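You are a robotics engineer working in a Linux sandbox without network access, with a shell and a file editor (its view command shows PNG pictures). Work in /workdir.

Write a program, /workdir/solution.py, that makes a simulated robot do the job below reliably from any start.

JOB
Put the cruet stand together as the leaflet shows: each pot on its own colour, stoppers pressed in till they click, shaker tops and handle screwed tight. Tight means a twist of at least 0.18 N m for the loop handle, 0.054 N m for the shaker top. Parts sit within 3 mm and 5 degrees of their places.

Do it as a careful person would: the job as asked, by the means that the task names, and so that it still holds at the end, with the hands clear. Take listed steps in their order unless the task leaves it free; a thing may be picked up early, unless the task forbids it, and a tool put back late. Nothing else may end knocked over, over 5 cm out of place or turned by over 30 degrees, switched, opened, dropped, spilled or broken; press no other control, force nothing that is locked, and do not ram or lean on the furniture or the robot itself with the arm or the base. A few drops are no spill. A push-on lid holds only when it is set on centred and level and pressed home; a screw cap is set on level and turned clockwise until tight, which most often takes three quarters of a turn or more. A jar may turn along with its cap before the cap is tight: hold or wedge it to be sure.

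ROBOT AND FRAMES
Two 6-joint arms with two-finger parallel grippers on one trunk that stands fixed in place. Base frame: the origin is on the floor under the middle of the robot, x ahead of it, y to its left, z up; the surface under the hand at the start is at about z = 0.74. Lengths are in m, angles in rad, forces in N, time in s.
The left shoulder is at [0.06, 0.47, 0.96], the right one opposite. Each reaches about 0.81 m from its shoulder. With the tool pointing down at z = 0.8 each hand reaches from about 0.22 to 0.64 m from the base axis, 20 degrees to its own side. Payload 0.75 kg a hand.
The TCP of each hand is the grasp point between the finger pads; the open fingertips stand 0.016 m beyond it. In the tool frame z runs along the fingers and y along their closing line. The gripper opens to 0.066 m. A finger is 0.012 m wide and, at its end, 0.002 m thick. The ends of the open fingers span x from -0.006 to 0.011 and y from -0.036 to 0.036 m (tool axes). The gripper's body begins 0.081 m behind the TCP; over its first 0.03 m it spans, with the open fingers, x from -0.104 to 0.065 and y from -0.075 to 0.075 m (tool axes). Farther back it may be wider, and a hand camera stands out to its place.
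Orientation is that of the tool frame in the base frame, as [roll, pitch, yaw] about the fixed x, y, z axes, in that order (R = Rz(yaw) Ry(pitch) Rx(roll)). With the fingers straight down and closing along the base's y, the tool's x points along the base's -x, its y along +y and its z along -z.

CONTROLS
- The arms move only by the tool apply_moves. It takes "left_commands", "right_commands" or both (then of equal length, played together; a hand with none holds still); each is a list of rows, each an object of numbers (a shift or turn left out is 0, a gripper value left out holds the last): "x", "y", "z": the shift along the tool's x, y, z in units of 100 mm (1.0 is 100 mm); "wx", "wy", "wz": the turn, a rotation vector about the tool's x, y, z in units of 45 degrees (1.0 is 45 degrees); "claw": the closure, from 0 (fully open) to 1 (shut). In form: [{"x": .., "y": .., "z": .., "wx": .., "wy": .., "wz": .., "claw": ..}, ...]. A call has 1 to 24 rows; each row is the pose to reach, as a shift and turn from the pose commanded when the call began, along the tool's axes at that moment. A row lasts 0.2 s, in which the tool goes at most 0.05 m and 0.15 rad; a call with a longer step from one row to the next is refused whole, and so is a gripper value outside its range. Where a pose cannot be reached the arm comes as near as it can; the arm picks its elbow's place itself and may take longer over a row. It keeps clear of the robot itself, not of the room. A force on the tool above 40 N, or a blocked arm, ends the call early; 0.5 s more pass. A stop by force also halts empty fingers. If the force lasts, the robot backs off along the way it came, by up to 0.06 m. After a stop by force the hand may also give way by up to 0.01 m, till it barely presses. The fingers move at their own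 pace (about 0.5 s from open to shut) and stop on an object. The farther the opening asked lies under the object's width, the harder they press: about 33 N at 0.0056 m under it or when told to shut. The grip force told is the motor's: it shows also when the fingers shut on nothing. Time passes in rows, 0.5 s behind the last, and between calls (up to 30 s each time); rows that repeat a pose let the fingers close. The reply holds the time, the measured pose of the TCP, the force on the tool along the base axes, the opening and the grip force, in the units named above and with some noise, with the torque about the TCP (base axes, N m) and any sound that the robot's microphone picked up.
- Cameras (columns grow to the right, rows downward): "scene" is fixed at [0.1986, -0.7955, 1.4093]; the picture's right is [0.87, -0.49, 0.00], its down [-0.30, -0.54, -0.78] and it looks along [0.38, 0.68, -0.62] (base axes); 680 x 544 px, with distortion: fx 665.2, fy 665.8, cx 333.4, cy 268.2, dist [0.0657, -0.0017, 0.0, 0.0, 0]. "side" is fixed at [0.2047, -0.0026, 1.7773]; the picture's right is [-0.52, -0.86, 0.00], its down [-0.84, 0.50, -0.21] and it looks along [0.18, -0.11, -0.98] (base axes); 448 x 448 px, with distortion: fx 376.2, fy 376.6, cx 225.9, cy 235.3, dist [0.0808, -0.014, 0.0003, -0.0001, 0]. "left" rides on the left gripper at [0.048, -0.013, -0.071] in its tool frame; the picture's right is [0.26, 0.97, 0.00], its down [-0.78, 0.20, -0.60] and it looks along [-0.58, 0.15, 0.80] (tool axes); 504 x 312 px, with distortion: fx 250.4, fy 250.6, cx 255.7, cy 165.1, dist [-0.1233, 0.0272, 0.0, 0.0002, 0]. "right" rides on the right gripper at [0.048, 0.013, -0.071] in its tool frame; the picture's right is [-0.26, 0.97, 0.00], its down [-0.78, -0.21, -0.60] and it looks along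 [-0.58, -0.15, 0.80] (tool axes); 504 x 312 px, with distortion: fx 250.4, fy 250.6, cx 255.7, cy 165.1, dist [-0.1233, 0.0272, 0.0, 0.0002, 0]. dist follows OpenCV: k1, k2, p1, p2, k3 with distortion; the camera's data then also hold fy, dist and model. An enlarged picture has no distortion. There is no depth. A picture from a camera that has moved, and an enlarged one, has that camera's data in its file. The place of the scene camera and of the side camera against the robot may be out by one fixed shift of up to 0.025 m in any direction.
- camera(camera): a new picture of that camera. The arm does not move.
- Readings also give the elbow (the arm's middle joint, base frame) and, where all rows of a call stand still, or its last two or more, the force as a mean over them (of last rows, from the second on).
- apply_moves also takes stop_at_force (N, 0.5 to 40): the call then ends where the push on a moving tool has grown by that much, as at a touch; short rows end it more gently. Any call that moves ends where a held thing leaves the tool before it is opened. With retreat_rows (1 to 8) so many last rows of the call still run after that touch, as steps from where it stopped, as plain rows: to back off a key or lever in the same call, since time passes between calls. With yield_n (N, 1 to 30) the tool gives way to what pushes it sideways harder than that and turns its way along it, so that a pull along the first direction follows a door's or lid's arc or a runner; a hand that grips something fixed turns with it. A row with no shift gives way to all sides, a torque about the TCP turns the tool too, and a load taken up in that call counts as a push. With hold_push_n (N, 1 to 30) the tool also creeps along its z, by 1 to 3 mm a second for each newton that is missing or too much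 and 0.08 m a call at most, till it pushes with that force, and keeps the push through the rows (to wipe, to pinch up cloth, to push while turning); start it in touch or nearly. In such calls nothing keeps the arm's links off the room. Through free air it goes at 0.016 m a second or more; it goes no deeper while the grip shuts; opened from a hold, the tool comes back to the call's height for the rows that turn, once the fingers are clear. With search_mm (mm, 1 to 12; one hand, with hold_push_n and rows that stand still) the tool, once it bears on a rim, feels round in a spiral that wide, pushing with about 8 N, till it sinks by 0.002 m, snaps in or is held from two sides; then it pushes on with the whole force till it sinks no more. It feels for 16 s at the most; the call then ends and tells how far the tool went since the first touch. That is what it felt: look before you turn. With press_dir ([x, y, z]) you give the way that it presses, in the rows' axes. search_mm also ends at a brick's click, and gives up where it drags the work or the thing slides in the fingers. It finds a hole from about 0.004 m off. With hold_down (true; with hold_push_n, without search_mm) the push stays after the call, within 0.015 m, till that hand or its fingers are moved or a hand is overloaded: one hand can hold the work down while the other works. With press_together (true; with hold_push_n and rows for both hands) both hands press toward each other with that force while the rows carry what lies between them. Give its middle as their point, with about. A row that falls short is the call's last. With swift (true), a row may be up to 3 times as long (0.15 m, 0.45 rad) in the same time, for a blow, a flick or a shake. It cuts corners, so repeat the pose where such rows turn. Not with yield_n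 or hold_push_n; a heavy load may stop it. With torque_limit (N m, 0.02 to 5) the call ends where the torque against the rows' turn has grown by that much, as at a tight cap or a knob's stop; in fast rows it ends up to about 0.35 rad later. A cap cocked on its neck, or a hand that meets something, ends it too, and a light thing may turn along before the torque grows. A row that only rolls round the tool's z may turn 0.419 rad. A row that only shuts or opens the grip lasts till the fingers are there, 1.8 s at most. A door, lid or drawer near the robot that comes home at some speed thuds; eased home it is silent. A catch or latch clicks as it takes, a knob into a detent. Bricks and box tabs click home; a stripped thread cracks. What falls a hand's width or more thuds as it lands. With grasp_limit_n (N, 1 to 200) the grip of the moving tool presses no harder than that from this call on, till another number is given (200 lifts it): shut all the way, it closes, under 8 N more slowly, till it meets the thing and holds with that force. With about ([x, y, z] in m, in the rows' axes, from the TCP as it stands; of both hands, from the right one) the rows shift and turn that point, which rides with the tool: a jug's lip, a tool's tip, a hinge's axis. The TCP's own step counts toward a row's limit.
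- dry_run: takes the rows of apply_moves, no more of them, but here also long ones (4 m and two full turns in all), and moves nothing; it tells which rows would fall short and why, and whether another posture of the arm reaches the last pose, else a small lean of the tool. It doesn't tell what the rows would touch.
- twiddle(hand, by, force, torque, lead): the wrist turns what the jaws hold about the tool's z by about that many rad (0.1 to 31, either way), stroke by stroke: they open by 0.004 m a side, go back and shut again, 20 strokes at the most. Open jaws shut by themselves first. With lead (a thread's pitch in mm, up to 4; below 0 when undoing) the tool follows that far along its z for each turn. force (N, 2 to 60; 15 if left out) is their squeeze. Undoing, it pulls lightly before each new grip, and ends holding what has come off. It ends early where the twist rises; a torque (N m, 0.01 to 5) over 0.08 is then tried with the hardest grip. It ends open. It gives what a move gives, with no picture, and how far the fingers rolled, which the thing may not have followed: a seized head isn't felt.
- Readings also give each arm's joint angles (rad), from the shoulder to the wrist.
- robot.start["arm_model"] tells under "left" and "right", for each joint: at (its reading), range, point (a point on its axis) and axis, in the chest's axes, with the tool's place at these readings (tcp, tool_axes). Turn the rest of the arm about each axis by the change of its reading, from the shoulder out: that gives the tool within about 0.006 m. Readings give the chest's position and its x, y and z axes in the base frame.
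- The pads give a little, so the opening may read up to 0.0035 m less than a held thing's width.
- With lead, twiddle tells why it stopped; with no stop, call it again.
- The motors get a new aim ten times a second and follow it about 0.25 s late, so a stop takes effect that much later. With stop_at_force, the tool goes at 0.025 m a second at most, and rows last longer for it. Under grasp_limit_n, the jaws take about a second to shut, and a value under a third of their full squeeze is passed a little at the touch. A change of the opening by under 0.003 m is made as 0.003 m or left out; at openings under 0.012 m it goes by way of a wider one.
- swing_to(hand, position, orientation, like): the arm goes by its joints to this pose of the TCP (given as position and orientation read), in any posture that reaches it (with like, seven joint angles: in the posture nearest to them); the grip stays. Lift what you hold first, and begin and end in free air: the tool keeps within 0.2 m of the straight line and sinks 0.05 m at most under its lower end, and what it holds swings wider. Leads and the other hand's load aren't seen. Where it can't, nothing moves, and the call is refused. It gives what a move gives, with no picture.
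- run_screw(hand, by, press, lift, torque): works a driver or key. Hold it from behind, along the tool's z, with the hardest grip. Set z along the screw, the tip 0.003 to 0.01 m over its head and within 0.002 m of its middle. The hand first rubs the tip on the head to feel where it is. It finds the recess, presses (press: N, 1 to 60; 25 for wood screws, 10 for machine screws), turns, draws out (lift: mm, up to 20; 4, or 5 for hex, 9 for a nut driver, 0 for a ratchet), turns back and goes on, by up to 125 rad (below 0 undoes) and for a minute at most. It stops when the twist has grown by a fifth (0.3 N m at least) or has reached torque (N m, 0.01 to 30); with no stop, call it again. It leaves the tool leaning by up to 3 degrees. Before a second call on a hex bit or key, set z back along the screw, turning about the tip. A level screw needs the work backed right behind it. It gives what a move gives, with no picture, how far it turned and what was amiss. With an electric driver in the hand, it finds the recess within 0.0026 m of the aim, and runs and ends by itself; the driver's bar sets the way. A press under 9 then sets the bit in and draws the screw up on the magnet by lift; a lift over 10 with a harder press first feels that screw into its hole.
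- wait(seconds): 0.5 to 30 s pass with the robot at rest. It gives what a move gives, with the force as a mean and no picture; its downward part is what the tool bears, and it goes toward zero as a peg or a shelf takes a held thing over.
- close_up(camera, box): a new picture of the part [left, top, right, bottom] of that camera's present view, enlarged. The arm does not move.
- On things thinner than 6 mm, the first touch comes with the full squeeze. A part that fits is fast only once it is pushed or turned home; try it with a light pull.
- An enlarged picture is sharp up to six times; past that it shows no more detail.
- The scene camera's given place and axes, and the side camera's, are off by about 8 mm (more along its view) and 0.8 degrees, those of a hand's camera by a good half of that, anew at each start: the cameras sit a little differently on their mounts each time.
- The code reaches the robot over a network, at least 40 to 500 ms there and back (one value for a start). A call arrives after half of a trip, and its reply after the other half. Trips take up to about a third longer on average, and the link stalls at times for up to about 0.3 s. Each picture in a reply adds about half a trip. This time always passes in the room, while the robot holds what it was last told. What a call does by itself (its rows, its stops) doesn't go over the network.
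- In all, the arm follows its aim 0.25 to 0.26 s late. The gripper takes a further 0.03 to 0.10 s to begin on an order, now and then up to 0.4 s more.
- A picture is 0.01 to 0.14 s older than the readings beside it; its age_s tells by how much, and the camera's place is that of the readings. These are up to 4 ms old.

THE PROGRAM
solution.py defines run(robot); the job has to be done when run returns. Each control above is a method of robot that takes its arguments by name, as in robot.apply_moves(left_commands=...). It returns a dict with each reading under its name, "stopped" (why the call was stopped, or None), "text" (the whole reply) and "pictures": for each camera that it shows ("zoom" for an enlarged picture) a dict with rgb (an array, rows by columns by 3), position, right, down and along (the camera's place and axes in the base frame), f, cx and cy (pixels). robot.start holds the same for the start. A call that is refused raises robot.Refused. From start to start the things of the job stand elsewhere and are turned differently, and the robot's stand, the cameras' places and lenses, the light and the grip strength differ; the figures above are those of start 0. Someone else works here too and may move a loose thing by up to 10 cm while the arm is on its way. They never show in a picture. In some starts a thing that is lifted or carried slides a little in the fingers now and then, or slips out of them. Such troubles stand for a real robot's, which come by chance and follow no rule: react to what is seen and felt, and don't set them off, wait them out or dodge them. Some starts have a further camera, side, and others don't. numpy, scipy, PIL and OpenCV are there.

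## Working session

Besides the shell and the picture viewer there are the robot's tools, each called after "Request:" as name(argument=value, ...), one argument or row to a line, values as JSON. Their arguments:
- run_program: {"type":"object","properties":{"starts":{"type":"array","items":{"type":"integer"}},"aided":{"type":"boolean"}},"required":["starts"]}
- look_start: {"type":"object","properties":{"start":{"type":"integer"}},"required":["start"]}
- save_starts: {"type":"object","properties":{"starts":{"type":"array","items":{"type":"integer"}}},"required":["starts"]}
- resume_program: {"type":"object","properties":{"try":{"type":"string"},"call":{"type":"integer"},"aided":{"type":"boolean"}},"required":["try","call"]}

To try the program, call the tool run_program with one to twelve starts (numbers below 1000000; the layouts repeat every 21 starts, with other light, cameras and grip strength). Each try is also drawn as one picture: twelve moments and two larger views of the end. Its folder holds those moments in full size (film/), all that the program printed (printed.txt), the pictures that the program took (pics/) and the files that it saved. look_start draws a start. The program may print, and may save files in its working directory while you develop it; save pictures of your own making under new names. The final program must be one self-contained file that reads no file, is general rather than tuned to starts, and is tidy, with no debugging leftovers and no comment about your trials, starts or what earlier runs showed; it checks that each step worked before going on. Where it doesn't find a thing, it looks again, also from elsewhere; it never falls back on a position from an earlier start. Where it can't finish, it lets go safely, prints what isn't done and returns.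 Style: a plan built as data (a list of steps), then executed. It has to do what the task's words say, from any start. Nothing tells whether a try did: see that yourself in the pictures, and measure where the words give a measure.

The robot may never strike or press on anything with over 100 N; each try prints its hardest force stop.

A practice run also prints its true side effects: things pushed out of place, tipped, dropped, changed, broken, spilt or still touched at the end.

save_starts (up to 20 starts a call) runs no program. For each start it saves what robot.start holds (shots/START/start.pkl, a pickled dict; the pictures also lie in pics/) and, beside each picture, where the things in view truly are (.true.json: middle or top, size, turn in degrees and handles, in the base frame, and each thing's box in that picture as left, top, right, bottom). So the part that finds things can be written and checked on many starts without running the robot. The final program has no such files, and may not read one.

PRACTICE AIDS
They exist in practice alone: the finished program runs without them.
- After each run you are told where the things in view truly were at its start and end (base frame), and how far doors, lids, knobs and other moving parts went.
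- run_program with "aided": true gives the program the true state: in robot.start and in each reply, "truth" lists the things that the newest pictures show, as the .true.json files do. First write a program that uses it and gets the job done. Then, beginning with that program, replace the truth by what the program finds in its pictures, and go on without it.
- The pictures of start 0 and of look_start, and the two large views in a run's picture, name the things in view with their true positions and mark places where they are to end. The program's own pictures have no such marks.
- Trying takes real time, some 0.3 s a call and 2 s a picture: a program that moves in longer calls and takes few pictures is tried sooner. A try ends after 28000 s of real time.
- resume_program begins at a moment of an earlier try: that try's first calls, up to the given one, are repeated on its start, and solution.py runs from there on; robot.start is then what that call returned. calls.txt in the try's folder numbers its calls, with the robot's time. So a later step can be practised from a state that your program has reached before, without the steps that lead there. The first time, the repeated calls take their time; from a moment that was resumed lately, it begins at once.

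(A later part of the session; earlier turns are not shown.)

```bash
cd /workdir && cat src/f_scout.py; cat dev/sim.py dev/simall.sh dev/rec.py
```

```text
from f_bench import *

STATIONS = ((0.25, 15, 1.08, 0, 0), (0.45, 60, 1.05, 0, 55), (0.58, 52, 1.0, 30, 140), (0.6, 15, 1.0, 30, 140),
            (0.42, 35, 1.02, 30, 140))
LYING = ('stopper', 'handle')
# Large things are looked for first, so that their parts are not taken for small ones.
WAVES = (('rest', 'gallery', 'cruet'), ('shaker', 'crock', 'liner', 'lid', 'collar', 'top', 'handle'), ('stopper',))
# Lift in mm, slope and roll in degrees, of a thing that lies partly on the rest.
PROPPED = {'stopper': [(5, slope, 0) for slope in (-40, -20, 20, 40)] + [(10, 0, 0)],
           'handle': [(lift, slope, roll) for lift, slope in ((4, -5), (4, 5), (9, 0)) for roll in (-20, 0, 20)]}


def lies(T):
    return 0.3 < lean(T) < 2.8


def level(T, shape):
    """The pose nearest to T in which the shape rests on the bare table."""
    rest = min(shape.rests(), key=lambda rest: abs(lean(rest) - lean(T)))
    flat = pose((*carry(T, shape.middle[None])[0, :2], TABLE), EZ * heading(T[:3, 2 if lies(T) else 0])) @ rest
    roll = heading((np.linalg.inv(flat) @ T)[:3, 0])
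    return flat @ spin(EZ, roll if shape.round else np.pi * round(roll / np.pi))


def attitudes(kind, fallen):
    """The poses over the origin in which a kind is usually found, or all that it can come to rest in."""
    shape, poses = SHAPES[kind], []
    for rest in shape.rests():
        if fallen or (lies(rest) if kind in LYING else lean(rest) < 0.3):
            span = 2 * np.pi if lies(rest) or kind == 'rest' else np.pi / 3 if kind in ('base', 'gallery') else 0
            count = int(span * shape.radius / (5.5 * MM)) + 1
            poses += list(spin(EZ, np.arange(count) * span / count) @ rest)
    return poses


def seen_as(thing, T):
    return thing.shape.polished() if thing.kind == 'top' or thing.kind == 'handle' and lies(T) else thing.shape


def guises(thing):
    return [thing.shape] + [thing.shape.polished()] * (thing.kind in ('top', 'handle'))


def standout(views, shape, poses, colour):
    """How much more of this colour the shape has at each pose than the table round it."""
    halo = carry(poses, shape.middle[None]) + spin(EZ, AZIMUTHS[::4])[:, :3, 0] * (shape.radius + 0.008)
    around_it = 0 if colour in ('metal', 'white') else tinted(views, halo, colour).mean(-1)
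    return tinted(views, carry(poses, shape.core), colour).mean(-1) - 0.6 * around_it


class Scout(Bench):
    """Finding the things, and the arms' own errors."""

    def survey(self):
        """Look over the whole table with both hand cameras, and find every thing."""
        views = []
        self.forget()
        for arm in self.arms:
            arm.jaws(OPEN)
            arm.lift(max(0, 1.02 - arm.tool[2, 3]), 0.04)
            arm.follow(station(arm, *PARKED))
        for arm in self.arms:
            for place in STATIONS:
                arm.follow(station(arm, *place))
                views += [self.wide(arm), self.zoom(arm, (0, 0, 252, 156)), self.zoom(arm, (252, 0, 504, 156))]
            arm.follow(station(arm, *PARKED))
        views += self.calibrate(self.spot_base(views[::3]))
        self.identify([view.refresh() for view in views])
        self.adjust(views)
        self.fence()
        self.search([thing.middle for thing in self.standing()], views)
        self.fence()

    def spot_base(self, views):
        """The base's rough pose, from whichever single picture shows it best."""
        shape, found = self.base.shape, []
        wells = np.array([np.add(around(k), (0, 0, 14)) for k in range(6)]) * MM
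        for view in views:
            for score, T in zip(*Atlas([view], 3 * MM).peaks(shape, attitudes('base', False)[::2], 3)):
                match = np.array([tinted([view], carry(T, wells), colour) for colour in WELLS])
                found += [(score * np.roll(match, -k, 1).diagonal().mean(), T @ spin(EZ, k * np.pi / 3)) for k in range(6)]
        log('base', *sorted((round(float(s), 2) for s, _ in found), reverse=True)[:8])
        score, T = max(found, key=lambda entry: entry[0])
        if score < 0.08:
            raise Trouble('the base is not to be seen')
        return T

    def calibrate(self, T):
        """Find both arms' errors from pictures of the base, taken in very different postures."""
        self.base.pose, self.back = T, T[0, 3] + 0.1
        shape, spot, views = self.base.shape, Spot(T, (0.05, 0.05, 0.3 * MM, 0.002, 0.002, 0.2)), []
        for arm in self.arms:
            qs, _ = self.viewpoints(arm, T[:3, 3] + 0.017 * EZ, 0.3, 4000)
            tools = arm.place(qs)
            qs = qs[(tools[:, 2, 3] > 0.9) & (tools[:, 0, 3] < T[0, 3] - 0.03) & (np.abs(qs[:, 3]) < 1.4)]
            if len(qs) < 6:
                raise Trouble('the %s hand cannot get a view of the base' % arm.side)
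            chosen = [qs[:, 5].argmax()]
            while len(chosen) < 6:
                chosen.append(np.linalg.norm((qs[:, None] - qs[chosen]) * (3, 1, 1, 1.5, 1.5, 1), axis=2).min(1).argmax())
            for count, q in enumerate(sorted(qs[chosen], key=lambda q: q[5])):
                self.go(arm, q)
                reach = 0.032 / (1 + count) ** 0.7
                start = spot.pose if count else self.spot_base([self.wide(arm)])
                views.append(self.photo(arm, carry(start, shape.skin), reach))
                doubt = leeway(start, start, reach / MM / 2, reach / MM / 10)
                turns = AZIMUTHS[:5] * 0.4 - 8 * DEG if count < 2 else np.zeros(1)
                start = slide(views[-1], shape, start @ spin(EZ, turns), doubt, 0.04)[0][1]
                fit = Fit(views[-1], shape, Fit(views[-1], shape, start, doubt, reach=5 * MM).pose, doubt, prior=start)
                self.rig.add(spot, fit)
                self.rig.solve()
            self.park(arm)
        for _ in range(2):
            self.rig.sights = []
            fits = [Fit(view.refresh(), shape, spot.pose, leeway(T, T, 4, 0.7), reach=2 * MM) for view in views]
            for fit in fits:
                self.rig.add(spot, fit)
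            self.rig.solve()
        log('calibrate', np.array([fit.support for fit in fits]), self.rig.misfit, spot.pose[:3, 3], *[a.errors / np.r_[[DEG] * 6, [MM] * 6, [DEG] * 3] for a in self.arms])
        if sum(fit.support < 0.3 or misfit > 40 for fit, misfit in zip(fits, self.rig.misfit)) > 1:
            raise Trouble('the pictures of the base do not agree')
        self.base.pose = spot.pose
        return views

    def adjust(self, views):
        """Sharpen the arms' errors with all the standing things, and then the things' poses."""
        self.rig.sights, spots = [], {}
        for thing in self.standing():
            if not lies(thing.pose):
                T, shape = level(thing.pose, thing.shape), seen_as(thing, thing.pose)
                spots[thing] = Spot(T, (0.05, 0.05, 0.3 * MM, 0.002, 0.002, 0.1))
                others, doubt = self.others(None, thing), leeway(T, T, (3, 3, 2), 0.5)
                for view in views:
                    if view.focal[0] > 300 and view.clear(view.project(thing.middle), 15):
                        for _, start in slide(view, shape, [T], doubt, 4 * MM, others):
                            fit = Fit(view, shape, start, doubt, others, reach=2 * MM)
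                            if fit.share > 0.6 and fit.support > 0.4:
                                self.rig.add(spots[thing], fit)
        self.rig.solve(3)
        views = [view.refresh() for view in views]
        for thing in self.standing():
            thing.pose = spots[thing].pose if thing in spots else self.examine(views, thing, level(thing.pose, thing.shape))[0]

    def search(self, clues, views=(), fallen=False):
        """Look from ever new places, nearest the clues first, till every thing is known beyond doubt."""
        views, sought = list(views), [thing for thing in self.things.values() if thing.pose is None or thing.doubtful]
        places = block(np.arange(230, 800, 25), np.arange(-700, 701, 25), (1000 * TABLE + 15,))
        likely = np.exp(-np.linalg.norm((places[:, None] - clues)[..., :2], axis=2).min(1) / 0.07)
        checked = np.full((1, 3), np.inf)
        for turn in range(7):
            doubtful = [thing for thing in sought if thing.pose is not None and thing.doubtful]
            fresh = [thing for thing in doubtful if np.linalg.norm(checked - thing.middle, axis=1).min() > 0.02]
            log('search', turn, 'missing', [t.name for t in self.missing()], 'doubtful', [(t.name, round(t.sup, 2), t in fresh) for t in doubtful])
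            if not (fresh or self.missing() or doubtful and turn < 2):
                break
            for thing in fresh:
                checked = np.vstack([checked, thing.middle])
                views += self.close_views(thing)
            for _ in range(2 if self.missing() or not fresh else 0):
                wanted = likely * np.exp(-sum(np.minimum(view.merit(places), 1) for view in views))
                near = np.linalg.norm(places - places[wanted.argmax()], axis=1) < 0.09
                arm = self.vantage(places[near], wanted[near], views[-1:])
                views += [self.photo(arm, places[near], 0.02), self.wide(arm)]
            for thing in sought:
                thing.pose = None if thing.doubtful else thing.pose
            self.identify(views, fallen)
        if self.missing():
            raise Trouble('the %s is nowhere to be seen' % self.missing()[0].name)

    def vantage(self, places, wanted, earlier):
        """Bring a camera to where it sees most of the wanted places, away from the earlier views; returns its arm."""
        others, options = self.others(None), []
        for arm in self.arms:
            qs, costs = self.viewpoints(arm, places.mean(0), 0.2 + 0.7 * np.ptp(places, axis=0).max() ** 1.2)
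            for q, cost in zip(qs[:20], costs):
                lens = View(arm.first_picture, arm, q - arm.offset)
                seen = lens.merit(places) * lens.unhidden(places + 0.012 * unit(lens.eye - places), others)
                fresh = min([1] + [np.linalg.norm(view.eye - lens.eye) / 0.15 for view in earlier])
                options.append((np.sum(wanted * seen) * fresh / (4 + cost + 0.3 * np.abs(q - arm.q).max()), arm, q))
        if not options:
            raise Trouble('there is no place to look from')
        _, arm, q = max(options, key=lambda option: option[0])
        self.make_way(arm)
        self.go(arm, q)
        return arm

    def close_views(self, thing, border=0.02):
        """Enlarged pictures of a thing from two sides."""
        views, core = [], carry(thing.pose, thing.shape.core)
        for _ in range(2):
            views.append(self.photo(self.vantage(core, 1, views), core, border))
        return views

    def inspect(self, thing, lifts=(0,)):
        """The pose and support of a thing that is about where it is thought to be, or higher by one of the lifts."""
        views, others, T = self.close_views(thing), self.others(None, thing), thing.pose
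        doubt = leeway(T, pose(thing.middle), 2.5, (2, 2, 5))
        found = [triangulate(views, shape, raised(T, lift), doubt, others) for shape in guises(thing) for lift in lifts]
        log('inspect', thing.name, [('%.2f' % s, (F - T)[:3, 3] * 1e3, '%.1f' % (lean(F) / DEG)) for F, s in found])
        [self.note(view, thing, *max(zip([F for F, _ in found], np.repeat(guises(thing), len(lifts)), [s for _, s in found]), key=lambda e: e[2])[:2]) for view in views]  # dev
        return max(found, key=lambda entry: entry[1])

    def find_base(self):
        """Find the base anew, and with it all that is fitted on it."""
        base, views = self.base, []
        for _ in range(2):
            arm = self.vantage(base.skin, 1, views)
            views += [self.photo(arm, base.skin, 0.02), self.wide(arm)]
        self.shift_stand(self.spot_base(views[1::2]))
        T = base.pose
        T, support = triangulate(views, base.shape, T, leeway(T, T, (5, 5, 0.3), (0.1, 0.1, 4)),
                                 self.others(None, base), (6 * MM, 3 * MM, 2 * MM))
        log('find_base', support, T[:3, 3], heading(T[:3, 0]) / DEG)
        if support < 0.3:
            raise Lost(base)
        self.shift_stand(level(T, base.shape))

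    def shift_stand(self, T):
        shift = T @ np.linalg.inv(self.base.pose)
        for thing in self.standing():
            if thing.fitted or thing is self.base:
                thing.pose = shift @ thing.pose

    def identify(self, views, fallen=False):
        """Give a pose to each missing thing that the pictures show."""
        atlas = Atlas(views)
        for wave in WAVES:
            found = []
            for kind in wave:
                things = [thing for thing in self.missing() if thing.kind == kind]
                if things:
                    found += self.candidates(views, things, *atlas.peaks(SHAPES[kind], attitudes(kind, fallen), 300))
            for merit, thing, T in sorted(found, key=lambda entry: -entry[0]):
                if merit > 0.27 and self.vacant(carry(T, np.vstack([thing.shape.skin, thing.shape.core]))):
                    if thing.pose is None:
                        thing.pose, thing.doubtful = T, merit < 0.43
                        thing.sup = merit; log('  found', thing.name, '%.2f' % merit, thing.middle * 1e3, '%.0f' % (lean(T) / DEG))  # dev

    def candidates(self, views, things, scores, poses):
        """Merit, thing and pose for the likeliest places of these things, which are all of one kind."""
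        shape, picks, found = things[0].shape, set(), []
        footprints = carry(poses, shape.core)[:, :, None] * (1, 1, 0)
        free = self.vacant(footprints, *[self.things['rest']] * (things[0].kind in LYING)).mean(1) > 0.7
        for thing in things:
            ranks = scores * free * standout(views, shape, poses, thing.colour)
            picks |= {k for k in np.argsort(-ranks)[:4 + len(things)] if ranks[k] > 0.5 * ranks.max()}
        for k in picks:
            T, support = self.examine(views, things[0], poses[k])
            found += [(support * tinted(views, carry(T, shape.core), thing.colour).mean() ** 0.5, thing, T) for thing in things]
        return found

    def vacant(self, points, *skip):
        """Whether each set of points lies neither in nor under a known thing."""
        lifted = np.maximum(points, (-9, -9, TABLE + 3.6 * MM))
        return room(lifted, 0, self.solids(*skip)) > -2.5 * MM

    def examine(self, views, thing, T):
        """Fit a thing that seems to be at T in the pictures that show it best; returns its pose and support."""
        shape, others, rest = seen_as(thing, T), self.others(None, thing), self.things['rest']
        skin = carry(T, shape.skin)
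        merits = [np.mean(view.merit(skin) * view.unhidden(skin, others)) for view in views]
        chosen = []
        for k in np.argsort(merits)[::-1]:
            if merits[k] > 0.15 * max(merits) and all(np.linalg.norm(views[k].eye - v.eye) > 0.02 for v in chosen):
                chosen.append(views[k])
        middle = pose(carry(T, shape.middle[None])[0])
        starts = T @ spin(EZ, AZIMUTHS[::6]) if thing.kind == 'gallery' else [T]
        shifts, turns = (3, 3, 0.7), (1, 1, 2 if thing.kind in ('gallery', 'rest') else 0.1)
        if lies(T) and chosen:
            ways, turns = [(0, 0, 0)], (2, 2, 8)
            if rest.pose is not None and room(skin[None], 0, solids_of(rest.shape, rest.pose)) < 6 * MM:
                ways, shifts, turns = ways + PROPPED.get(thing.kind, []), 3, 10
            yaws = AZIMUTHS[::2] if shape.radius < 0.04 else np.array([0])
            starts = [middle @ pose(lift * MM * EZ, yaw * EZ) @ np.linalg.inv(middle) @ T @ pose(shape.middle)
                      @ spin(EY, slope * DEG) @ spin(EZ, roll * DEG) @ pose(-shape.middle)
                      for lift, slope, roll in ways for yaw in yaws]
            slid = slide(chosen[0], shape, starts, leeway(T, middle, (5, 5, 0.1), 0.1), 0.012, others)
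            starts = [start for _, start in slid[:5]] or [T]
        found = []
        for start in starts:
            doubt = leeway(start, pose(carry(start, shape.middle[None])[0]), shifts, turns)
            found.append(triangulate(chosen[:3], shape, start, doubt, others))
        return max(found, key=lambda entry: entry[1])
"""kinematic dry run of the whole plan on the detected layouts"""
import sys; sys.path[:0]=['/workdir/src','/workdir/dev']
from h_job import *; import pickle,rec,dv,time,types
np.set_printoptions(precision=2,suppress=True,linewidth=220)
def follow(self,path,*a,**k):
    path=np.reshape(path,(-1,6)); self.reading=self.sent=path[-1]-self.offset
    m=np.minimum(path-JOINT_LOW,JOINT_HIGH-path).min()
    if m<-.12 or path[:,2].min()<.3: log('   !! limit',path[np.minimum(path-JOINT_LOW,JOINT_HIGH-path).min(1).argmin()]/DEG); J[0].warn.append('limit')
Arm.follow=follow
def jaws(self,gap,**k):
    self.gap=min(gap,OPEN)
    if gap==0 and J[0].target: self.gap=J[0].target
Arm.jaws=jaws; Arm.relax=lambda s:None
def press(s,goal,n): s.force=np.array([0,0,n]); s.snaps+=n>15
Arm.press=press
def roll(s,a,p): s.reading=s.sent=s.reading+a*np.eye(6)[5]; J[0].rolled+=max(a,0); s.twist=.5 if J[0].rolled>J[0].need else 0
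Arm.roll=roll
J=[None]
class Sim(Job):
    def survey(s):
        for n,(T,_) in s.P.items(): s.things[n].pose=T
        for a in s.arms: a.reading=a.sent=station(a,*PARKED)
        s.fence(); s.warn=[]; s.takes=0; s.target=0; s.rolled=0; s.need=1e9; s.info=[]
    def measure(s,arm,thing,*a): return types.SimpleNamespace(pose=thing.pose,support=1,share=1)
    def review(s,*a): pass
    def in_hand(s,arm): arm.load.pose=arm.tool@arm.hold
    def inspect(s,thing,*a): s.vantage(carry(thing.pose,thing.shape.core),1,[]); return thing.pose,1
    def find_base(s): s.vantage(s.base.skin,1,[]); s.base.pose=s.base.pose@spin(EZ,s.dice.uniform(-.6,.6))
    def take(s,thing,g): s.target=g.width; s.takes+=1; r=super().take(thing,g); s.target=0; return r
    def set_down(s,arm,stop): s.info.append(arm.load.name.replace(' ','_')); super().set_down(arm,stop)
    def drag(s,g): s.info.append('DRAG%.0f'%(100*np.linalg.norm(g-s.base.pose[:3,3]))); super().drag(g)
    def screw(s,t): s.target=THREADS[t.kind].width; s.rolled=0; s.need=(1.5 if t.kind=='top' else 4)*2*np.pi; super().screw(t); s.target=0
    def sweep(s,*a): r=super().sweep(*a); s.info.append('%.0f'%(np.ptp(r[1][:,5])/DEG)); return r
    def recover(s,t):
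        if t: s.warn.append(str(t))
        super().recover(t)
def sim(n,seed=0):
    f=open(f'/workdir/tmp/sim_{n}.txt','w'); LOG[:]=[lambda *a:print(*a,file=f,flush=True)]
    R=type('R',(),dict(start=rec.unpack(rec.read(dv.RUNS[n])[0][2]),Refused=KeyError)); b=J[0]=Sim(R); b.P=pickle.load(open(f'/workdir/tmp/det_{n}.pkl','rb')); b.dice=np.random.default_rng(seed)
    t0=time.time(); left,why=b.carry_out(PLAN); b.withdraw()
    print(n,'%.0fs'%(time.time()-t0),'takes',b.takes,b.base.pose[:2,3],*b.info,b.warn or '',('FAIL',left[0]) if left else '',flush=True); return b
if __name__=='__main__':
    for n in sys.argv[1:]: sim(int(n))
export OMP_NUM_THREADS=1; (python3 dev/sim.py 21 22 23 24 25 26 27 28 29 30 31 > tmp/o1.txt 2>&1 & python3 dev/sim.py 32 33 34 35 36 37 38 39 40 41 > tmp/o2.txt 2>&1; wait); cat tmp/o1.txt tmp/o2.txt | cut -c1-330
"""recording proxy + log reader"""
import pickle, time, numpy as np, cv2
def _pack(r):
    r=dict(r)
    if r.get('pictures'):
        r['pictures']={k:dict(p,rgb=cv2.imencode('.png',p['rgb'],[cv2.IMWRITE_PNG_COMPRESSION,1])[1].tobytes()) for k,p in r['pictures'].items()}
    return r
def unpack(r):
    r=dict(r)
    if r.get('pictures'):
        r['pictures']={k:dict(p,rgb=cv2.imdecode(np.frombuffer(p['rgb'],np.uint8),1)) for k,p in r['pictures'].items()}
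    return r
class Rec:
    def __init__(s,robot):
        s._r=robot; s.start=robot.start; s.Refused=robot.Refused; s._f=open('rec.pkl','wb'); s.n=0; s.truth=robot.start.get('truth'); s.clock=0
        pickle.dump(('start',{},_pack(robot.start)),s._f)
    def note(s,tag,**k): pickle.dump(('note',dict(k,tag=tag),{}),s._f); s._f.flush()
    def __getattr__(s,name):
        def f(**k):
            try: r=getattr(s._r,name)(**k)
            except s.Refused as e:
                pickle.dump((name,k,{'refused':str(e)}),s._f); s._f.flush(); raise
            s.n+=1; s.clock=r.get('clock',s.clock); s.truth=r.get('truth',s.truth)
            pickle.dump((name,k,_pack(r)),s._f); s._f.flush(); return r
        return f
def read(run):
    import glob
    f=open(glob.glob(f'/workdir/runs/{run}/rec.pkl')[0],'rb'); out=[]
    while True:
        try: out.append(pickle.load(f))
        except Exception: return out
```

```bash
cd /workdir && cat src/d_view.py; cat dev/xp.py | head -60; cat dev/fits.py dev/ed.py
```

```text
from c_shape import *


# -------------------------------------------------------------------- vision

class View:
    """A hand camera's picture, with the joint readings and finger gap it was taken at."""

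    def __init__(self, picture, arm, reading=None):
        self.arm, self.gap = arm, arm.gap
        self.rgb = picture['rgb']
        self.number = getattr(arm.robot, 'n', 0)  # dev
        self.size = np.array(self.rgb.shape[1::-1])
        self.focal = np.array([picture['f'], picture.get('fy', picture['f'])])
        self.centre = np.array([picture['cx'], picture['cy']])
        self.bend = np.array(picture.get('dist', (0, 0))[:2])
        told = camera_frame(picture) @ np.linalg.inv(arm.told_mount)
        self.reading = refine(SHOULDER[arm.side], arm.reading, told) if reading is None else reading
        self.refresh()

    def refresh(self):
        self.tool = self.arm.place(self.reading + self.arm.offset)
        self.frame = self.tool @ self.arm.mount
        self.eye = self.frame[:3, 3]
        self.blind = np.zeros(self.size[::-1], np.uint8)
        for sign in (1, -1):
            corners = carry(self.tool, (FINGER_SKIN + (0, self.gap / 2, 0)) * (1, sign, 1))
            rings = self.project(corners).astype(np.int32).reshape(-1, 7, 2)[2:]
            for hull in map(cv2.convexHull, np.hstack([rings[:-1], rings[1:]])):
                cv2.fillConvexPoly(self.blind, hull, 1)
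                cv2.polylines(self.blind, [hull], True, 1, int(self.focal[0] * 0.026))
        return self

    def project(self, points):
        q = (points - self.eye) @ self.frame[:3, :3]
        flat = q[..., :2] / np.maximum(q[..., 2:], 0.2 * np.abs(q[..., :2]).sum(-1, keepdims=True) + 1e-6)
        r2 = np.minimum((flat ** 2).sum(-1, keepdims=True), 2)
        return flat * (1 + self.bend[0] * r2 + self.bend[1] * r2 ** 2) * self.focal + self.centre

    def pixel(self, point):
        """The length that a pixel spans at this point."""
        return max((point - self.eye) @ self.frame[:3, 2], 0.02) / self.focal[0]

    def clear(self, uv, border=3):
        """Which pixels lie in the picture and off the fingers."""
        cell = np.clip(uv, 0, self.size - 1).astype(int)
        inside = ((uv >= border) & (uv < self.size - 1 - border)).all(-1)
        return inside & (self.blind[cell[..., 1], cell[..., 0]] == 0)

    @functools.lru_cache(40)
    def tones(self, shiny):
        """The picture with colour stressed over brightness; for polished metal, hardly anything but colour."""
        if shiny:
            mix = np.array([(-260, 350, -90), (-50, -50, 100), (3, 3, 3)], np.float32)
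            return cv2.transform(np.log(cv2.GaussianBlur(self.rgb.astype(np.float32), (0, 0), 0.6) + 20), mix)
        return cv2.transform(self.rgb.astype(np.float32), 2 * np.eye(3) - 1.4 / 3)

    def tints(self):
        """A blurred picture of red over green, blue over green, and brightness, as logarithms."""
        soft = np.log(cv2.GaussianBlur(self.rgb.astype(np.float32), (0, 0), self.focal[0] / 160) + 12)
        red, green, blue = cv2.split(soft)
        return np.dstack([red - green, blue - green, green - np.median(green[self.blind == 0])])

    def merit(self, points):
        """How well the points are seen: best from near by and from above, and not at all behind a finger."""
        rays = points - self.eye
        return self.clear(self.project(points), 5) * (rays[..., 2] / (rays ** 2).sum(-1)) ** 2 * self.focal[0] / 5e3

    def unhidden(self, points, others):
        free = np.ones(len(points), bool)
        for shape, T in others:
            rays, middle = unit(points - self.eye), carry(T, shape.middle[None])[0] - self.eye
            near = np.flatnonzero(free & (middle @ middle - (rays @ middle) ** 2 < shape.radius ** 2))
            if len(near):
                back = np.linalg.inv(T)
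                free[near] = ~shape.hides(carry(back, self.eye[None])[0], carry(back, points[near]))
        return free

    def outline(self, shape, T, others=()):
        points, tangents = shape.outline((self.eye - T[:3, 3]) @ T[:3, :3], T[2, :3])
        free = self.unhidden(carry(T, points), others)
        return points[free], tangents[free]

    def trace(self, T, points, tangents):
        """Pixels and edge normals of an outline."""
        uv = self.project(carry(T, points))
        return uv, unit(self.project(carry(T, points + 0.1 * MM * tangents)) - uv)[:, ::-1] * (1, -1)

    def motion(self, T, points):
        """How the points' pixels move with the six freedoms of T."""
        moved = carry(T @ nudge(np.eye(6) * 1e-5), points)
        return np.moveaxis(self.project(moved) - self.project(carry(T, points)), 0, -1) / 1e-5


def sample(image, uv):
    return cv2.remap(image, uv.astype(np.float32), None, cv2.INTER_LINEAR, borderMode=cv2.BORDER_REPLICATE)


def edge_field(image):
    """Each pixel's edge direction as a doubled angle, of length near 1 on a clear edge."""
    smooth = cv2.GaussianBlur(image.astype(np.float32), (0, 0), 0.8)
    gx, gy = cv2.Sobel(smooth, -1, 1, 0, scale=1 / 8), cv2.Sobel(smooth, -1, 0, 1, scale=1 / 8)
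    xx, yy, xy = (cv2.transform(a * b, np.ones((1, 3))) for a, b in ((gx, gx), (gy, gy), (gx, gy)))
    return np.dstack([xx - yy, 2 * xy]) / (xx + yy + 40)[..., None]


def slide(view, shape, poses, doubt, reach, others=()):
    """Shift each pose's outline over the picture by up to reach; returns (score, pose), best first."""
    middle = carry(poses[0], shape.middle[None])
    pixel = view.pixel(middle[0])
    scale = min(1, pixel / max(0.6 * MM, shape.radius / 60))
    size, shift = int(shape.radius / pixel * scale * 1.35) + 4, int(reach / pixel * scale) + 1
    origin = view.project(middle)[0]
    line = np.arange(-size - shift, size + shift + 1) / scale
    grid = np.dstack(np.meshgrid(line, line)) + origin
    patch = sample(cv2.GaussianBlur(view.tones(shape.shiny), (0, 0), 0.45 / scale), grid)
    clear = view.clear(grid).astype(np.float32)
    field = cv2.GaussianBlur(edge_field(patch) * clear[..., None], (0, 0), 0.8)
    lever = np.hstack([np.eye(3), np.cross(np.eye(3), shape.middle).T])
    play = poses[0][:3, :3] @ lever @ doubt @ lever.T @ poses[0][:3, :3].T
    J = (view.project(middle + 1e-5 * np.eye(3)) - origin).T / 1e-5
    lift = play @ J.T @ np.linalg.inv(J @ play @ J.T + 1e-3 * np.eye(2))
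    found = []
    for T in poses:
        points, tangents = view.outline(shape, T, others)
        if len(points) < 12:
            continue
        uv, normal = view.trace(T, points, tangents)
        col, row = np.clip(np.round((uv - origin) * scale).astype(int) + size, 0, 2 * size).T
        stencil, angle = np.zeros((2 * size + 1, 2 * size + 1, 3), np.float32), 2 * heading(normal)
        np.add.at(stencil, (row, col), np.stack([np.cos(angle), np.sin(angle), 1 + 0 * angle], 1))
        shown = cv2.matchTemplate(clear, stencil[..., 2].copy(), cv2.TM_CCORR)
        score = cv2.matchTemplate(field, stencil[..., :2].copy(), cv2.TM_CCORR) / (0.7 * shown + 0.3 * len(uv))
        _, best, _, where = cv2.minMaxLoc(score)
        want = view.project(carry(T, shape.middle[None]))[0] + (np.array(where) - shift) / scale
        for _ in range(3):
            T = pose(lift @ (want - view.project(carry(T, shape.middle[None]))[0])) @ T
        found.append((best, T))
    return sorted(found, key=lambda entry: -entry[0])


def nearest_edges(image, uv, normal, reach, blur):
    """Distance along each normal to the most likely edge, and how clear that edge is (0 to 1)."""
    pace = blur / 2
    t = np.arange(-int(reach / pace) - 6, int(reach / pace) + 7) * pace
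    tangent = normal[:, ::-1] * (1, -1)
    across = uv[:, None] + normal[:, None] * t[:, None]
    left, middle, right = (sample(image, across + tangent[:, None] * k * blur) for k in (-1.5, 0, 1.5))
    slope = ndimage.gaussian_filter1d((left + middle + right) / 3, 1.6, axis=1, order=1) * 2
    askew = np.linalg.norm(ndimage.gaussian_filter1d(right - left, 1.6, axis=1), axis=2) / 3
    strength = np.linalg.norm(slope, axis=2)
    inner = strength[:, 1:-1]
    peak = (inner > strength[:, :-2]) & (inner >= strength[:, 2:]) & (np.abs(t[1:-1]) <= reach)
    clarity = inner ** 2 / (inner ** 2 + 2 * askew[:, 1:-1] ** 2 + 12)
    merit = peak * clarity * inner ** 0.4 * np.exp(-(t[1:-1] / reach) ** 2)
    rows, best = np.arange(len(uv)), merit.argmax(1)
    a, b, c = (strength[rows, best + k] for k in range(3))
    offset = t[best + 1] + pace * np.clip(0.5 * (a - c) / np.minimum(a - 2 * b + c, -1e-6), -0.5, 0.5)
    return offset, (peak * clarity)[rows, best]


class Fit:
    """A shape's pose drawn onto the edges of a picture, held near a prior with the given covariance."""

    def __init__(self, view, shape, T, doubt, others=(), prior=None, reach=2.5 * MM):
        prior, image, firmness = T if prior is None else prior, view.tones(shape.shiny), np.linalg.inv(doubt)
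        pixel = view.pixel(carry(T, shape.middle[None])[0])
        blur, finest = max(1, 0.22 * MM / pixel), max(2.2, 0.55 * MM / pixel)
        self.view, self.pose, self.support, self.share = view, T, 0, 0
        self.weight, self.pull = np.zeros((6, 6)), np.zeros(6)
        for turn, span in enumerate(np.geomspace(max(reach / pixel, finest), finest, 6)):
            if turn % 3 == 0:
                points, tangents = view.outline(shape, T)
                free = view.unhidden(carry(T, points), others)
            uv, normal = view.trace(T, points, tangents)
            use = free & view.clear(uv)
            if use.sum() < 12:
                return
            offset, clarity = nearest_edges(image, uv[use], normal[use], span, blur)
            J = np.einsum('nij,ni->nj', view.motion(T, points[use]), normal[use])
            noise = (span / 3) ** 2 * max(1, use.sum() / 40)
            change, drift = np.zeros(6), gap_between(prior, T)
            for _ in range(4):
                weight = clarity / (1 + ((offset - J @ change) / (0.45 * span)) ** 2) ** 2 / noise
                normal_matrix, pull = J.T * weight @ J, J.T * weight @ offset
                change = np.linalg.solve(normal_matrix + firmness, pull - firmness @ drift)
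            T = T @ nudge(change)
        self.pose, self.weight, self.pull = T, normal_matrix, pull - normal_matrix @ change
        self.share = use.mean()
        self.support = np.mean(clarity * np.exp(-((offset - J @ change) / (0.7 * finest)) ** 2))
        self.detail = points[use], uv[use], normal[use], offset - J @ change, weight * noise, J


def triangulate(views, shape, T, doubt, others, reaches=(4 * MM, 2 * MM)):
    """The pose that suits several pictures at once, and how well their edges support it."""
    prior = T
    for reach in reaches:
        firmness = np.linalg.inv(doubt)
        pull = firmness @ gap_between(T, prior)
        for fit in [Fit(view, shape, T, doubt, others, prior, reach) for view in views]:
            soften = np.linalg.inv(np.eye(6) + fit.weight * np.repeat([0.6 * MM, 0.4 * DEG], 3) ** 2)
            firmness = firmness + soften @ fit.weight
            pull = pull + soften @ (fit.weight @ gap_between(T, fit.pose) + fit.pull)
        T = T @ nudge(np.linalg.solve(firmness, pull))
    checks = [Fit(view, shape, T, np.diag(np.repeat([0.5 * MM, 0.3 * DEG], 3) ** 2), others, None, MM) for view in views]
    shown = sum(fit.share for fit in checks)
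    return T, sum(fit.support * fit.share for fit in checks) / (shown + 0.2)


TINTS = {'green': (-0.32, -0.36, -0.25), 'brown': (0.31, -0.22, -0.6), 'red': (0.8, -0.1, -0.75),
         'yellow': (0.2, -0.78, -0.15), 'blue': (-0.13, 0.44, -0.9), 'white': (0.02, -0.05, 0.1),
         'black': (0.01, -0.05, -0.9), 'metal': (0.01, -0.06, 0), 'wood': (0.28, -0.42, -0.1)}


def tinted(views, points, colour):
    """How well the pictures agree (0 to 1) that these points lie in something of this colour."""
    usual = np.array(TINTS[colour])
    firmness = np.linalg.inv(np.diag([0.07, 0.08, 0.3]) ** 2 + np.outer(usual, usual) * 0.3 ** 2)
    total, weight = 0, 0.02
    for view in views:
        off = sample(view.tints, view.project(points).reshape(1, -1, 2)).reshape(points.shape) - usual
        merit = view.merit(points)
        total, weight = total + merit * np.exp(-(off @ firmness * off).sum(-1) / 8), weight + merit
    return total / weight


class Atlas:
    """Pictures laid together onto level planes, where the edges that truly lie at that height add up."""

    def __init__(self, views, cell=2 * MM):
        self.views, self.cell, self.layers = views, cell, {}
        coarse = [np.arange(low, high, 8 * cell) for low, high in ((0.17, 0.84), (-0.66, 0.72))]
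        self.grid = np.stack(np.meshgrid(*coarse, TABLE, indexing='ij'), -1)[:, :, 0]
        self.corner = self.grid[0, 0] - (3.5 * cell, 3.5 * cell, 0)

    def layer(self, height):
        if height not in self.layers:
            total = np.zeros((8 * self.grid.shape[0], 8 * self.grid.shape[1], 3), np.float32)
            for view in self.views:
                points = self.grid + height * EZ
                merit = view.merit(points).astype(np.float32)
                if merit.max() > 0.03:
                    part = ndimage.find_objects(ndimage.binary_dilation(merit > 0.03).astype(int))[0]
                    uv, merit = (cv2.resize(a[part], None, fx=8, fy=8) for a in (view.project(points), merit))
                    blur = 0.4 * self.cell / view.pixel(points[part].mean((0, 1)))
                    field = edge_field(sample(cv2.GaussianBlur(view.tones(False), (0, 0), blur), uv))
                    weight = (merit * view.clear(uv, 4))[..., None]
                    total[tuple(slice(8 * s.start, 8 * s.stop) for s in part)] += np.dstack([field * weight, weight])
            self.layers[height] = cv2.GaussianBlur(total[..., :2] / (total[..., 2:] + 0.15), (0, 0), 0.7)
        return self.layers[height]

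    def peaks(self, shape, poses, count):
        """Shift each pose over the table; returns the best scores and poses, one for each place."""
        size, best, which = int(shape.radius / self.cell) + 2, -1, 0
        for index, T in enumerate(poses):
            points, tangents = shape.outline((10 * EZ - T[:3, 3]) @ T[:3, :3], T[2, :3])
            points, angle = carry(T, points), -2 * heading(tangents @ T[:3, :3].T)
            cells, score = np.round(points[:, :2] / self.cell).astype(int) + size, 0
            steps = np.round(4 * np.log(points[:, 2].clip(6 * MM) + 0.012))
            for step in np.unique(steps):
                own, stencil = steps == step, np.zeros((2 * size + 1, 2 * size + 1, 2), np.float32)
                np.add.at(stencil, tuple(cells[own].T), np.stack([np.cos(angle[own]), np.sin(angle[own])], 1))
                if own.mean() > 0.08:
                    field = self.layer(round(points[own, 2].mean() / 0.004) * 0.004)
                    field = cv2.copyMakeBorder(field, *[size] * 4, cv2.BORDER_CONSTANT)
                    score = score + cv2.matchTemplate(field, stencil, cv2.TM_CCORR) / len(points)
            best, which = np.maximum(best, score), np.where(score > best, index, which)
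        cells = np.argwhere(best == cv2.dilate(best, np.ones((9, 9))))
        cells = cells[np.argsort(-best[tuple(cells.T)])[:count]]
        shifts = self.corner + np.pad(cells * self.cell, ((0, 0), (0, 1)))
        return best[tuple(cells.T)], pose(shifts) @ np.array(poses)[which[tuple(cells.T)]]


# --------------------------------------------------------------- calibration

class Spot:
    """Where a thing lies, for as long as it is not moved."""

    def __init__(self, T, spread):
        self.pose, self.prior, self.spread = T, T, np.array(spread, float)
        self.doubt = np.diag(self.spread ** 2)


class Rig:
    """Joint offsets, camera mounts and all spots, solved together from every fit so far."""

    def __init__(self, arms):
        self.arms, self.sights = arms, []
        # Errors that turn the hand leave the TCP nearly in place, so some of them go together.
        ties = np.eye(15)
        ties[0, 3], ties[6, [1, 2, 4]], ties[7, 3], ties[8, [1, 2]] = 0.315, (-0.18, -0.35, -0.2), 0.04, -0.26
        spread = np.r_[np.array([0.15, 0.3, 0.4, 3.5, 2.5, 3.5]) * DEG, np.array([1.3, 1.7, 1.4, 4, 4, 7]) * MM,
                       [0.35 * DEG] * 3]
        self.prior = np.kron(np.eye(2), ties.T / spread ** 2 @ ties)
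        self.doubt = np.linalg.inv(self.prior)

    def add(self, spot, fit):
        view = fit.view
        floor = np.repeat([0.15 * MM + 0.0006 * np.linalg.norm(fit.pose[:3, 3] - view.eye), 0.15 * DEG], 3)
        soften = np.linalg.inv(np.eye(6) + fit.weight * floor ** 2)
        weight = soften @ fit.weight
        shift = np.linalg.solve(fit.weight + np.diag(np.repeat([0.02, 0.3], 3) ** -2.), fit.pull)
        self.sights.append((spot, view.arm.side, view.reading, np.linalg.inv(view.frame) @ fit.pose, weight, shift))

    def solve(self, rounds=2):
        spots = list({id(sight[0]): sight[0] for sight in self.sights}.values())
        index = np.array([spots.index(sight[0]) for sight in self.sights])
        sides, readings, seen, weights, shifts = (np.array([sight[k] for sight in self.sights]) for k in range(1, 6))
        poses, priors = np.array([s.pose for s in spots]), np.array([s.prior for s in spots])
        firmness = np.array([s.spread for s in spots]) ** -2.
        for _ in range(rounds):
            J, miss = np.zeros((len(index), 6, 30)), np.zeros((len(index), 6))
            for k, arm in enumerate(self.arms):
                own = np.flatnonzero(sides == arm.side)
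                if len(own):
                    tool, axes, points = forward(arm.shoulder, readings[own] + arm.offset)
                    camera, T = tool @ arm.mount, poses[index[own]]
                    lens = np.swapaxes(camera[:, :3, :3], 1, 2)
                    turn = np.concatenate([axes, 0 * lens, 0 * lens, lens], 1)
                    pivot = np.concatenate([points, np.repeat(camera[:, None, :3, 3], 9, 1)], 1)
                    move = np.cross(turn, T[:, None, :3, 3] - pivot)
                    move[:, 6:9], move[:, 9:12] = np.eye(3), lens
                    twist = np.concatenate([move @ T[:, :3, :3], turn @ T[:, :3, :3]], 2)
                    J[own, :, 15 * k:15 * k + 15] = -np.swapaxes(twist, 1, 2)
                    miss[own] = gap_between(camera @ seen[own], T) - shifts[own]
            errors, drift = np.concatenate([arm.errors for arm in self.arms]), gap_between(priors, poses)
            trust = np.ones(len(index))
            for _ in range(5):
                W = weights * trust[:, None, None]
                WJ, Wm = W @ J, np.einsum('nij,nj->ni', W, miss)
                own, link, pull = firmness[:, :, None] * np.eye(6), np.zeros((len(spots), 6, 30)), firmness * drift
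                for total, terms in ((own, W), (link, WJ), (pull, Wm)):
                    np.add.at(total, index, terms)
                own = np.linalg.inv(own)
                through = (own @ link).reshape(-1, 30)
                self.doubt = np.linalg.inv(J.reshape(-1, 30).T @ WJ.reshape(-1, 30) + self.prior
                                           - link.reshape(-1, 30).T @ through)
                change = -self.doubt @ (J.reshape(-1, 30).T @ Wm.ravel() + self.prior @ errors
                                        - through.T @ pull.ravel())
                moves = -np.einsum('nij,nj->ni', own, pull + link @ change)
                left = miss + J @ change + moves[index]
                self.misfit = np.einsum('ni,nij,nj->n', left, weights, left)
                trust = 1 / (1 + self.misfit / 10)
            poses = poses @ nudge(moves)
            for arm, part in zip(self.arms, change.reshape(2, -1)):
                arm.errors += part
        for spot, T, doubt in zip(spots, poses, own):
            spot.pose, spot.doubt = T, doubt
"""dev harness: truth-initialised bench"""
import sys,os; sys.path[:0]=['/workdir/src','/workdir/dev']
from f_bench import *; from rec import Rec
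import pickle,time
np.set_printoptions(precision=2,suppress=True,linewidth=220)
START=int(os.getcwd().split('start')[-1]) if 'start' in os.getcwd() else -1
NAMES={'cruet base':'base','spacer collar':'collar','ring gallery':'gallery','mustard crock':'crock','mustard liner':'liner','mustard lid':'lid','loop handle':'handle','shaker top':'first top'}
_log=None
def log(*a):
    global _log
    _log=_log or open('log.txt','a'); print(*a,file=_log,flush=True)
def layout_truth(s):
    import dv,rec
    L=rec.read(dv.RUNS[21+s%21]); truth={}
    for l in L:
        for t in l[2].get('truth',[]): truth[NAMES.get(t['name'],t['name'])]=t
    return truth
KINDS={n:k for n,k,c in KIT}
def tpose(t): return pose([*t['centre'][:2],TABLE],[0,0,(t['yaw']+90)*DEG])
def calibrate(b,T0):
    spot=Spot(T0,[.05,.05,.0003,.002,.002,.2]); sh=SHAPES['base']; views=[]; base=T0[:3,3]+[0,0,.017]
    for a in b.arms:
        a.line(raised(a.tool,max(0,1.02-a.tool[2,3])),.04); a.follow(station(a,*PARKED))
    for a in b.arms:
        Q,cost=b.viewpoints(a,base,.3,4000); T=a.place(Q); Q=Q[(T[:,2,3]>.9)&(T[:,0,3]<base[0]-.03)&(np.abs(Q[:,3])<1.4)]
        pick=[int(Q[:,5].argmax())]
        while len(pick)<6: pick.append(int(np.linalg.norm((Q[:,None]-Q[pick])*[3,1,1,1.5,1.5,1],axis=2).min(1).argmax()))
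        up=lambda q:q-[0,.25,0,0,0,0]
        for k,i in enumerate(sorted(pick,key=lambda i:Q[i,5]*(1 if a.side=='left' else -1))):
            a.follow([up(a.q),up(Q[i]),Q[i]],rest=1); k=min(k,3)
            v=b.photo(a,carry(spot.pose,sh.skin),(.04,.025,.012,.008)[k]); views.append(v)
            spread=np.repeat([[.02,.06],[.012,.04],[.006,.02],[.004,.012]][k],3)
            ray=np.linalg.inv(spot.pose)[:3,:3]@unit(spot.pose[:3,3]-v.eye)
            c=slide(v,sh,[spot.pose@pose(turn=ray*x) for x in ((-.07,0,.07) if k<2 else (0,))],np.diag((spread*[1,1,1,.01,.01,.01])**2),.04)
            C=np.diag(spread**2); f=Fit(v,sh,c[0][1],C,reach=5*MM); f=Fit(v,sh,f.pose,C,prior=c[0][1]); b.rig.add(spot,f); b.rig.solve()
        a.follow([up(a.q),station(a,*PARKED)])
    for it in range(2):
        b.rig.sights=[]
        for v in views:
            f=Fit(v.refresh(),sh,spot.pose,np.diag(np.repeat([.004,.012],3)**2),reach=2*MM); b.rig.add(spot,f)
        b.rig.solve()
    log('cal misfit',b.rig.misfit,'err',(spot.pose-T0)[:3,3]*1e3); b.base.pose=spot.pose
def truth_bench(robot):
    r=Rec(robot); b=Bench(r); tr=layout_truth(START); b.truth=tr
    calibrate(b,tpose(tr['base']))
    for n,t in tr.items():
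        if n in b.things and n!='base' and t['tilt']==0: b.things[n].pose=tpose(t)
    return b
import g_hands; from g_hands import *
def log(*a):
    global _log
    _log=_log or open('log.txt','a'); print('[%d %.0f]'%(REC[0].n,REC[0].clock) if REC else '',*a,file=_log,flush=True)
REC=[]; LOG.append(log) if START>=0 else None
def save(b,tag):
    r=b.robot; b.robot=None
    for a in b.arms: a.robot=None
    shapes={t.name:t.shape for t in b.things.values()}
    for t in b.things.values(): t.shape=None
    pickle.dump(b,open(f'state_{r.n}.pkl','wb')); b.robot=r; log('STATE',tag)
    for a in b.arms: a.robot=r
"""fits.py run first count : montage of logged fits"""
from dv import *
def fits(run):
    L=rec.read(run); out=[]; pic=None
    for i,l in enumerate(L):
        if l[0]=='close_up': pic=l[2]; n_call=i
        if l[0]=='note' and l[1]['tag']=='fit': out.append((l[1],pic))
    return out
def view_of(n,pic):
    p=rec.unpack(pic)['pictures']['zoom']; a=Arm.__new__(Arm); a.side=n['side']; a.errors=n['errors']; a.reading=n['q']; a.gap=n['gap']; a.told_mount=n.get('told'); 
    if a.told_mount is None: a.told_mount=np.linalg.inv(forward(SHOULDER[a.side],a.reading)[0])@camera_frame(p)
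    return View(p,a)
if __name__=='__main__':
    import xp
    F=fits(sys.argv[1]); sel=sys.argv[2:]; idx=[]
    for s in sel:
        if s[0].isdigit() or s[0]=='-': idx+=list(range(len(F)))[slice(*[int(x) if x else None for x in s.split(':')])] if ':' in s else [int(s)]
        else: idx+=[i for i,(n,p) in enumerate(F) if s in n['name']]
    ims=[]
    for i in idx[:16]:
        n,pic=F[i]; v=view_of(n,pic); sh=SHAPES[xp.KINDS.get(n['name'],n['name'])]; sh=sh.polished() if n.get('shiny') else sh
        ims.append(draw(v,[(sh,n['pose'])],1,[(SHAPES[k],T) for k,T in n['others']]))
    mont(ims,3 if len(ims)<13 else 4,'tmp/m.png',['%d %s'%(i,F[i][0]['name']) for i in idx[:16]],scale=1 if len(ims)<13 else .8); print(len(F))
def sub(path, old, new):
    s=open(path).read(); assert s.count(old)==1,(path,old,s.count(old)); open(path,'w').write(s.replace(old,new))
def between(path, a, b, new):
    s=open(path).read(); assert s.count(a)==1,(path,a,s.count(a)); i=s.index(a); j=s.index(b,i) if b else len(s); open(path,'w').write(s[:i]+new+s[j:])
A,B,C,D,E,F,S,G,H=('/workdir/src/%s.py'%n for n in 'a_math b_arm c_shape d_view e_plan f_bench f_scout g_hands h_job'.split())
```

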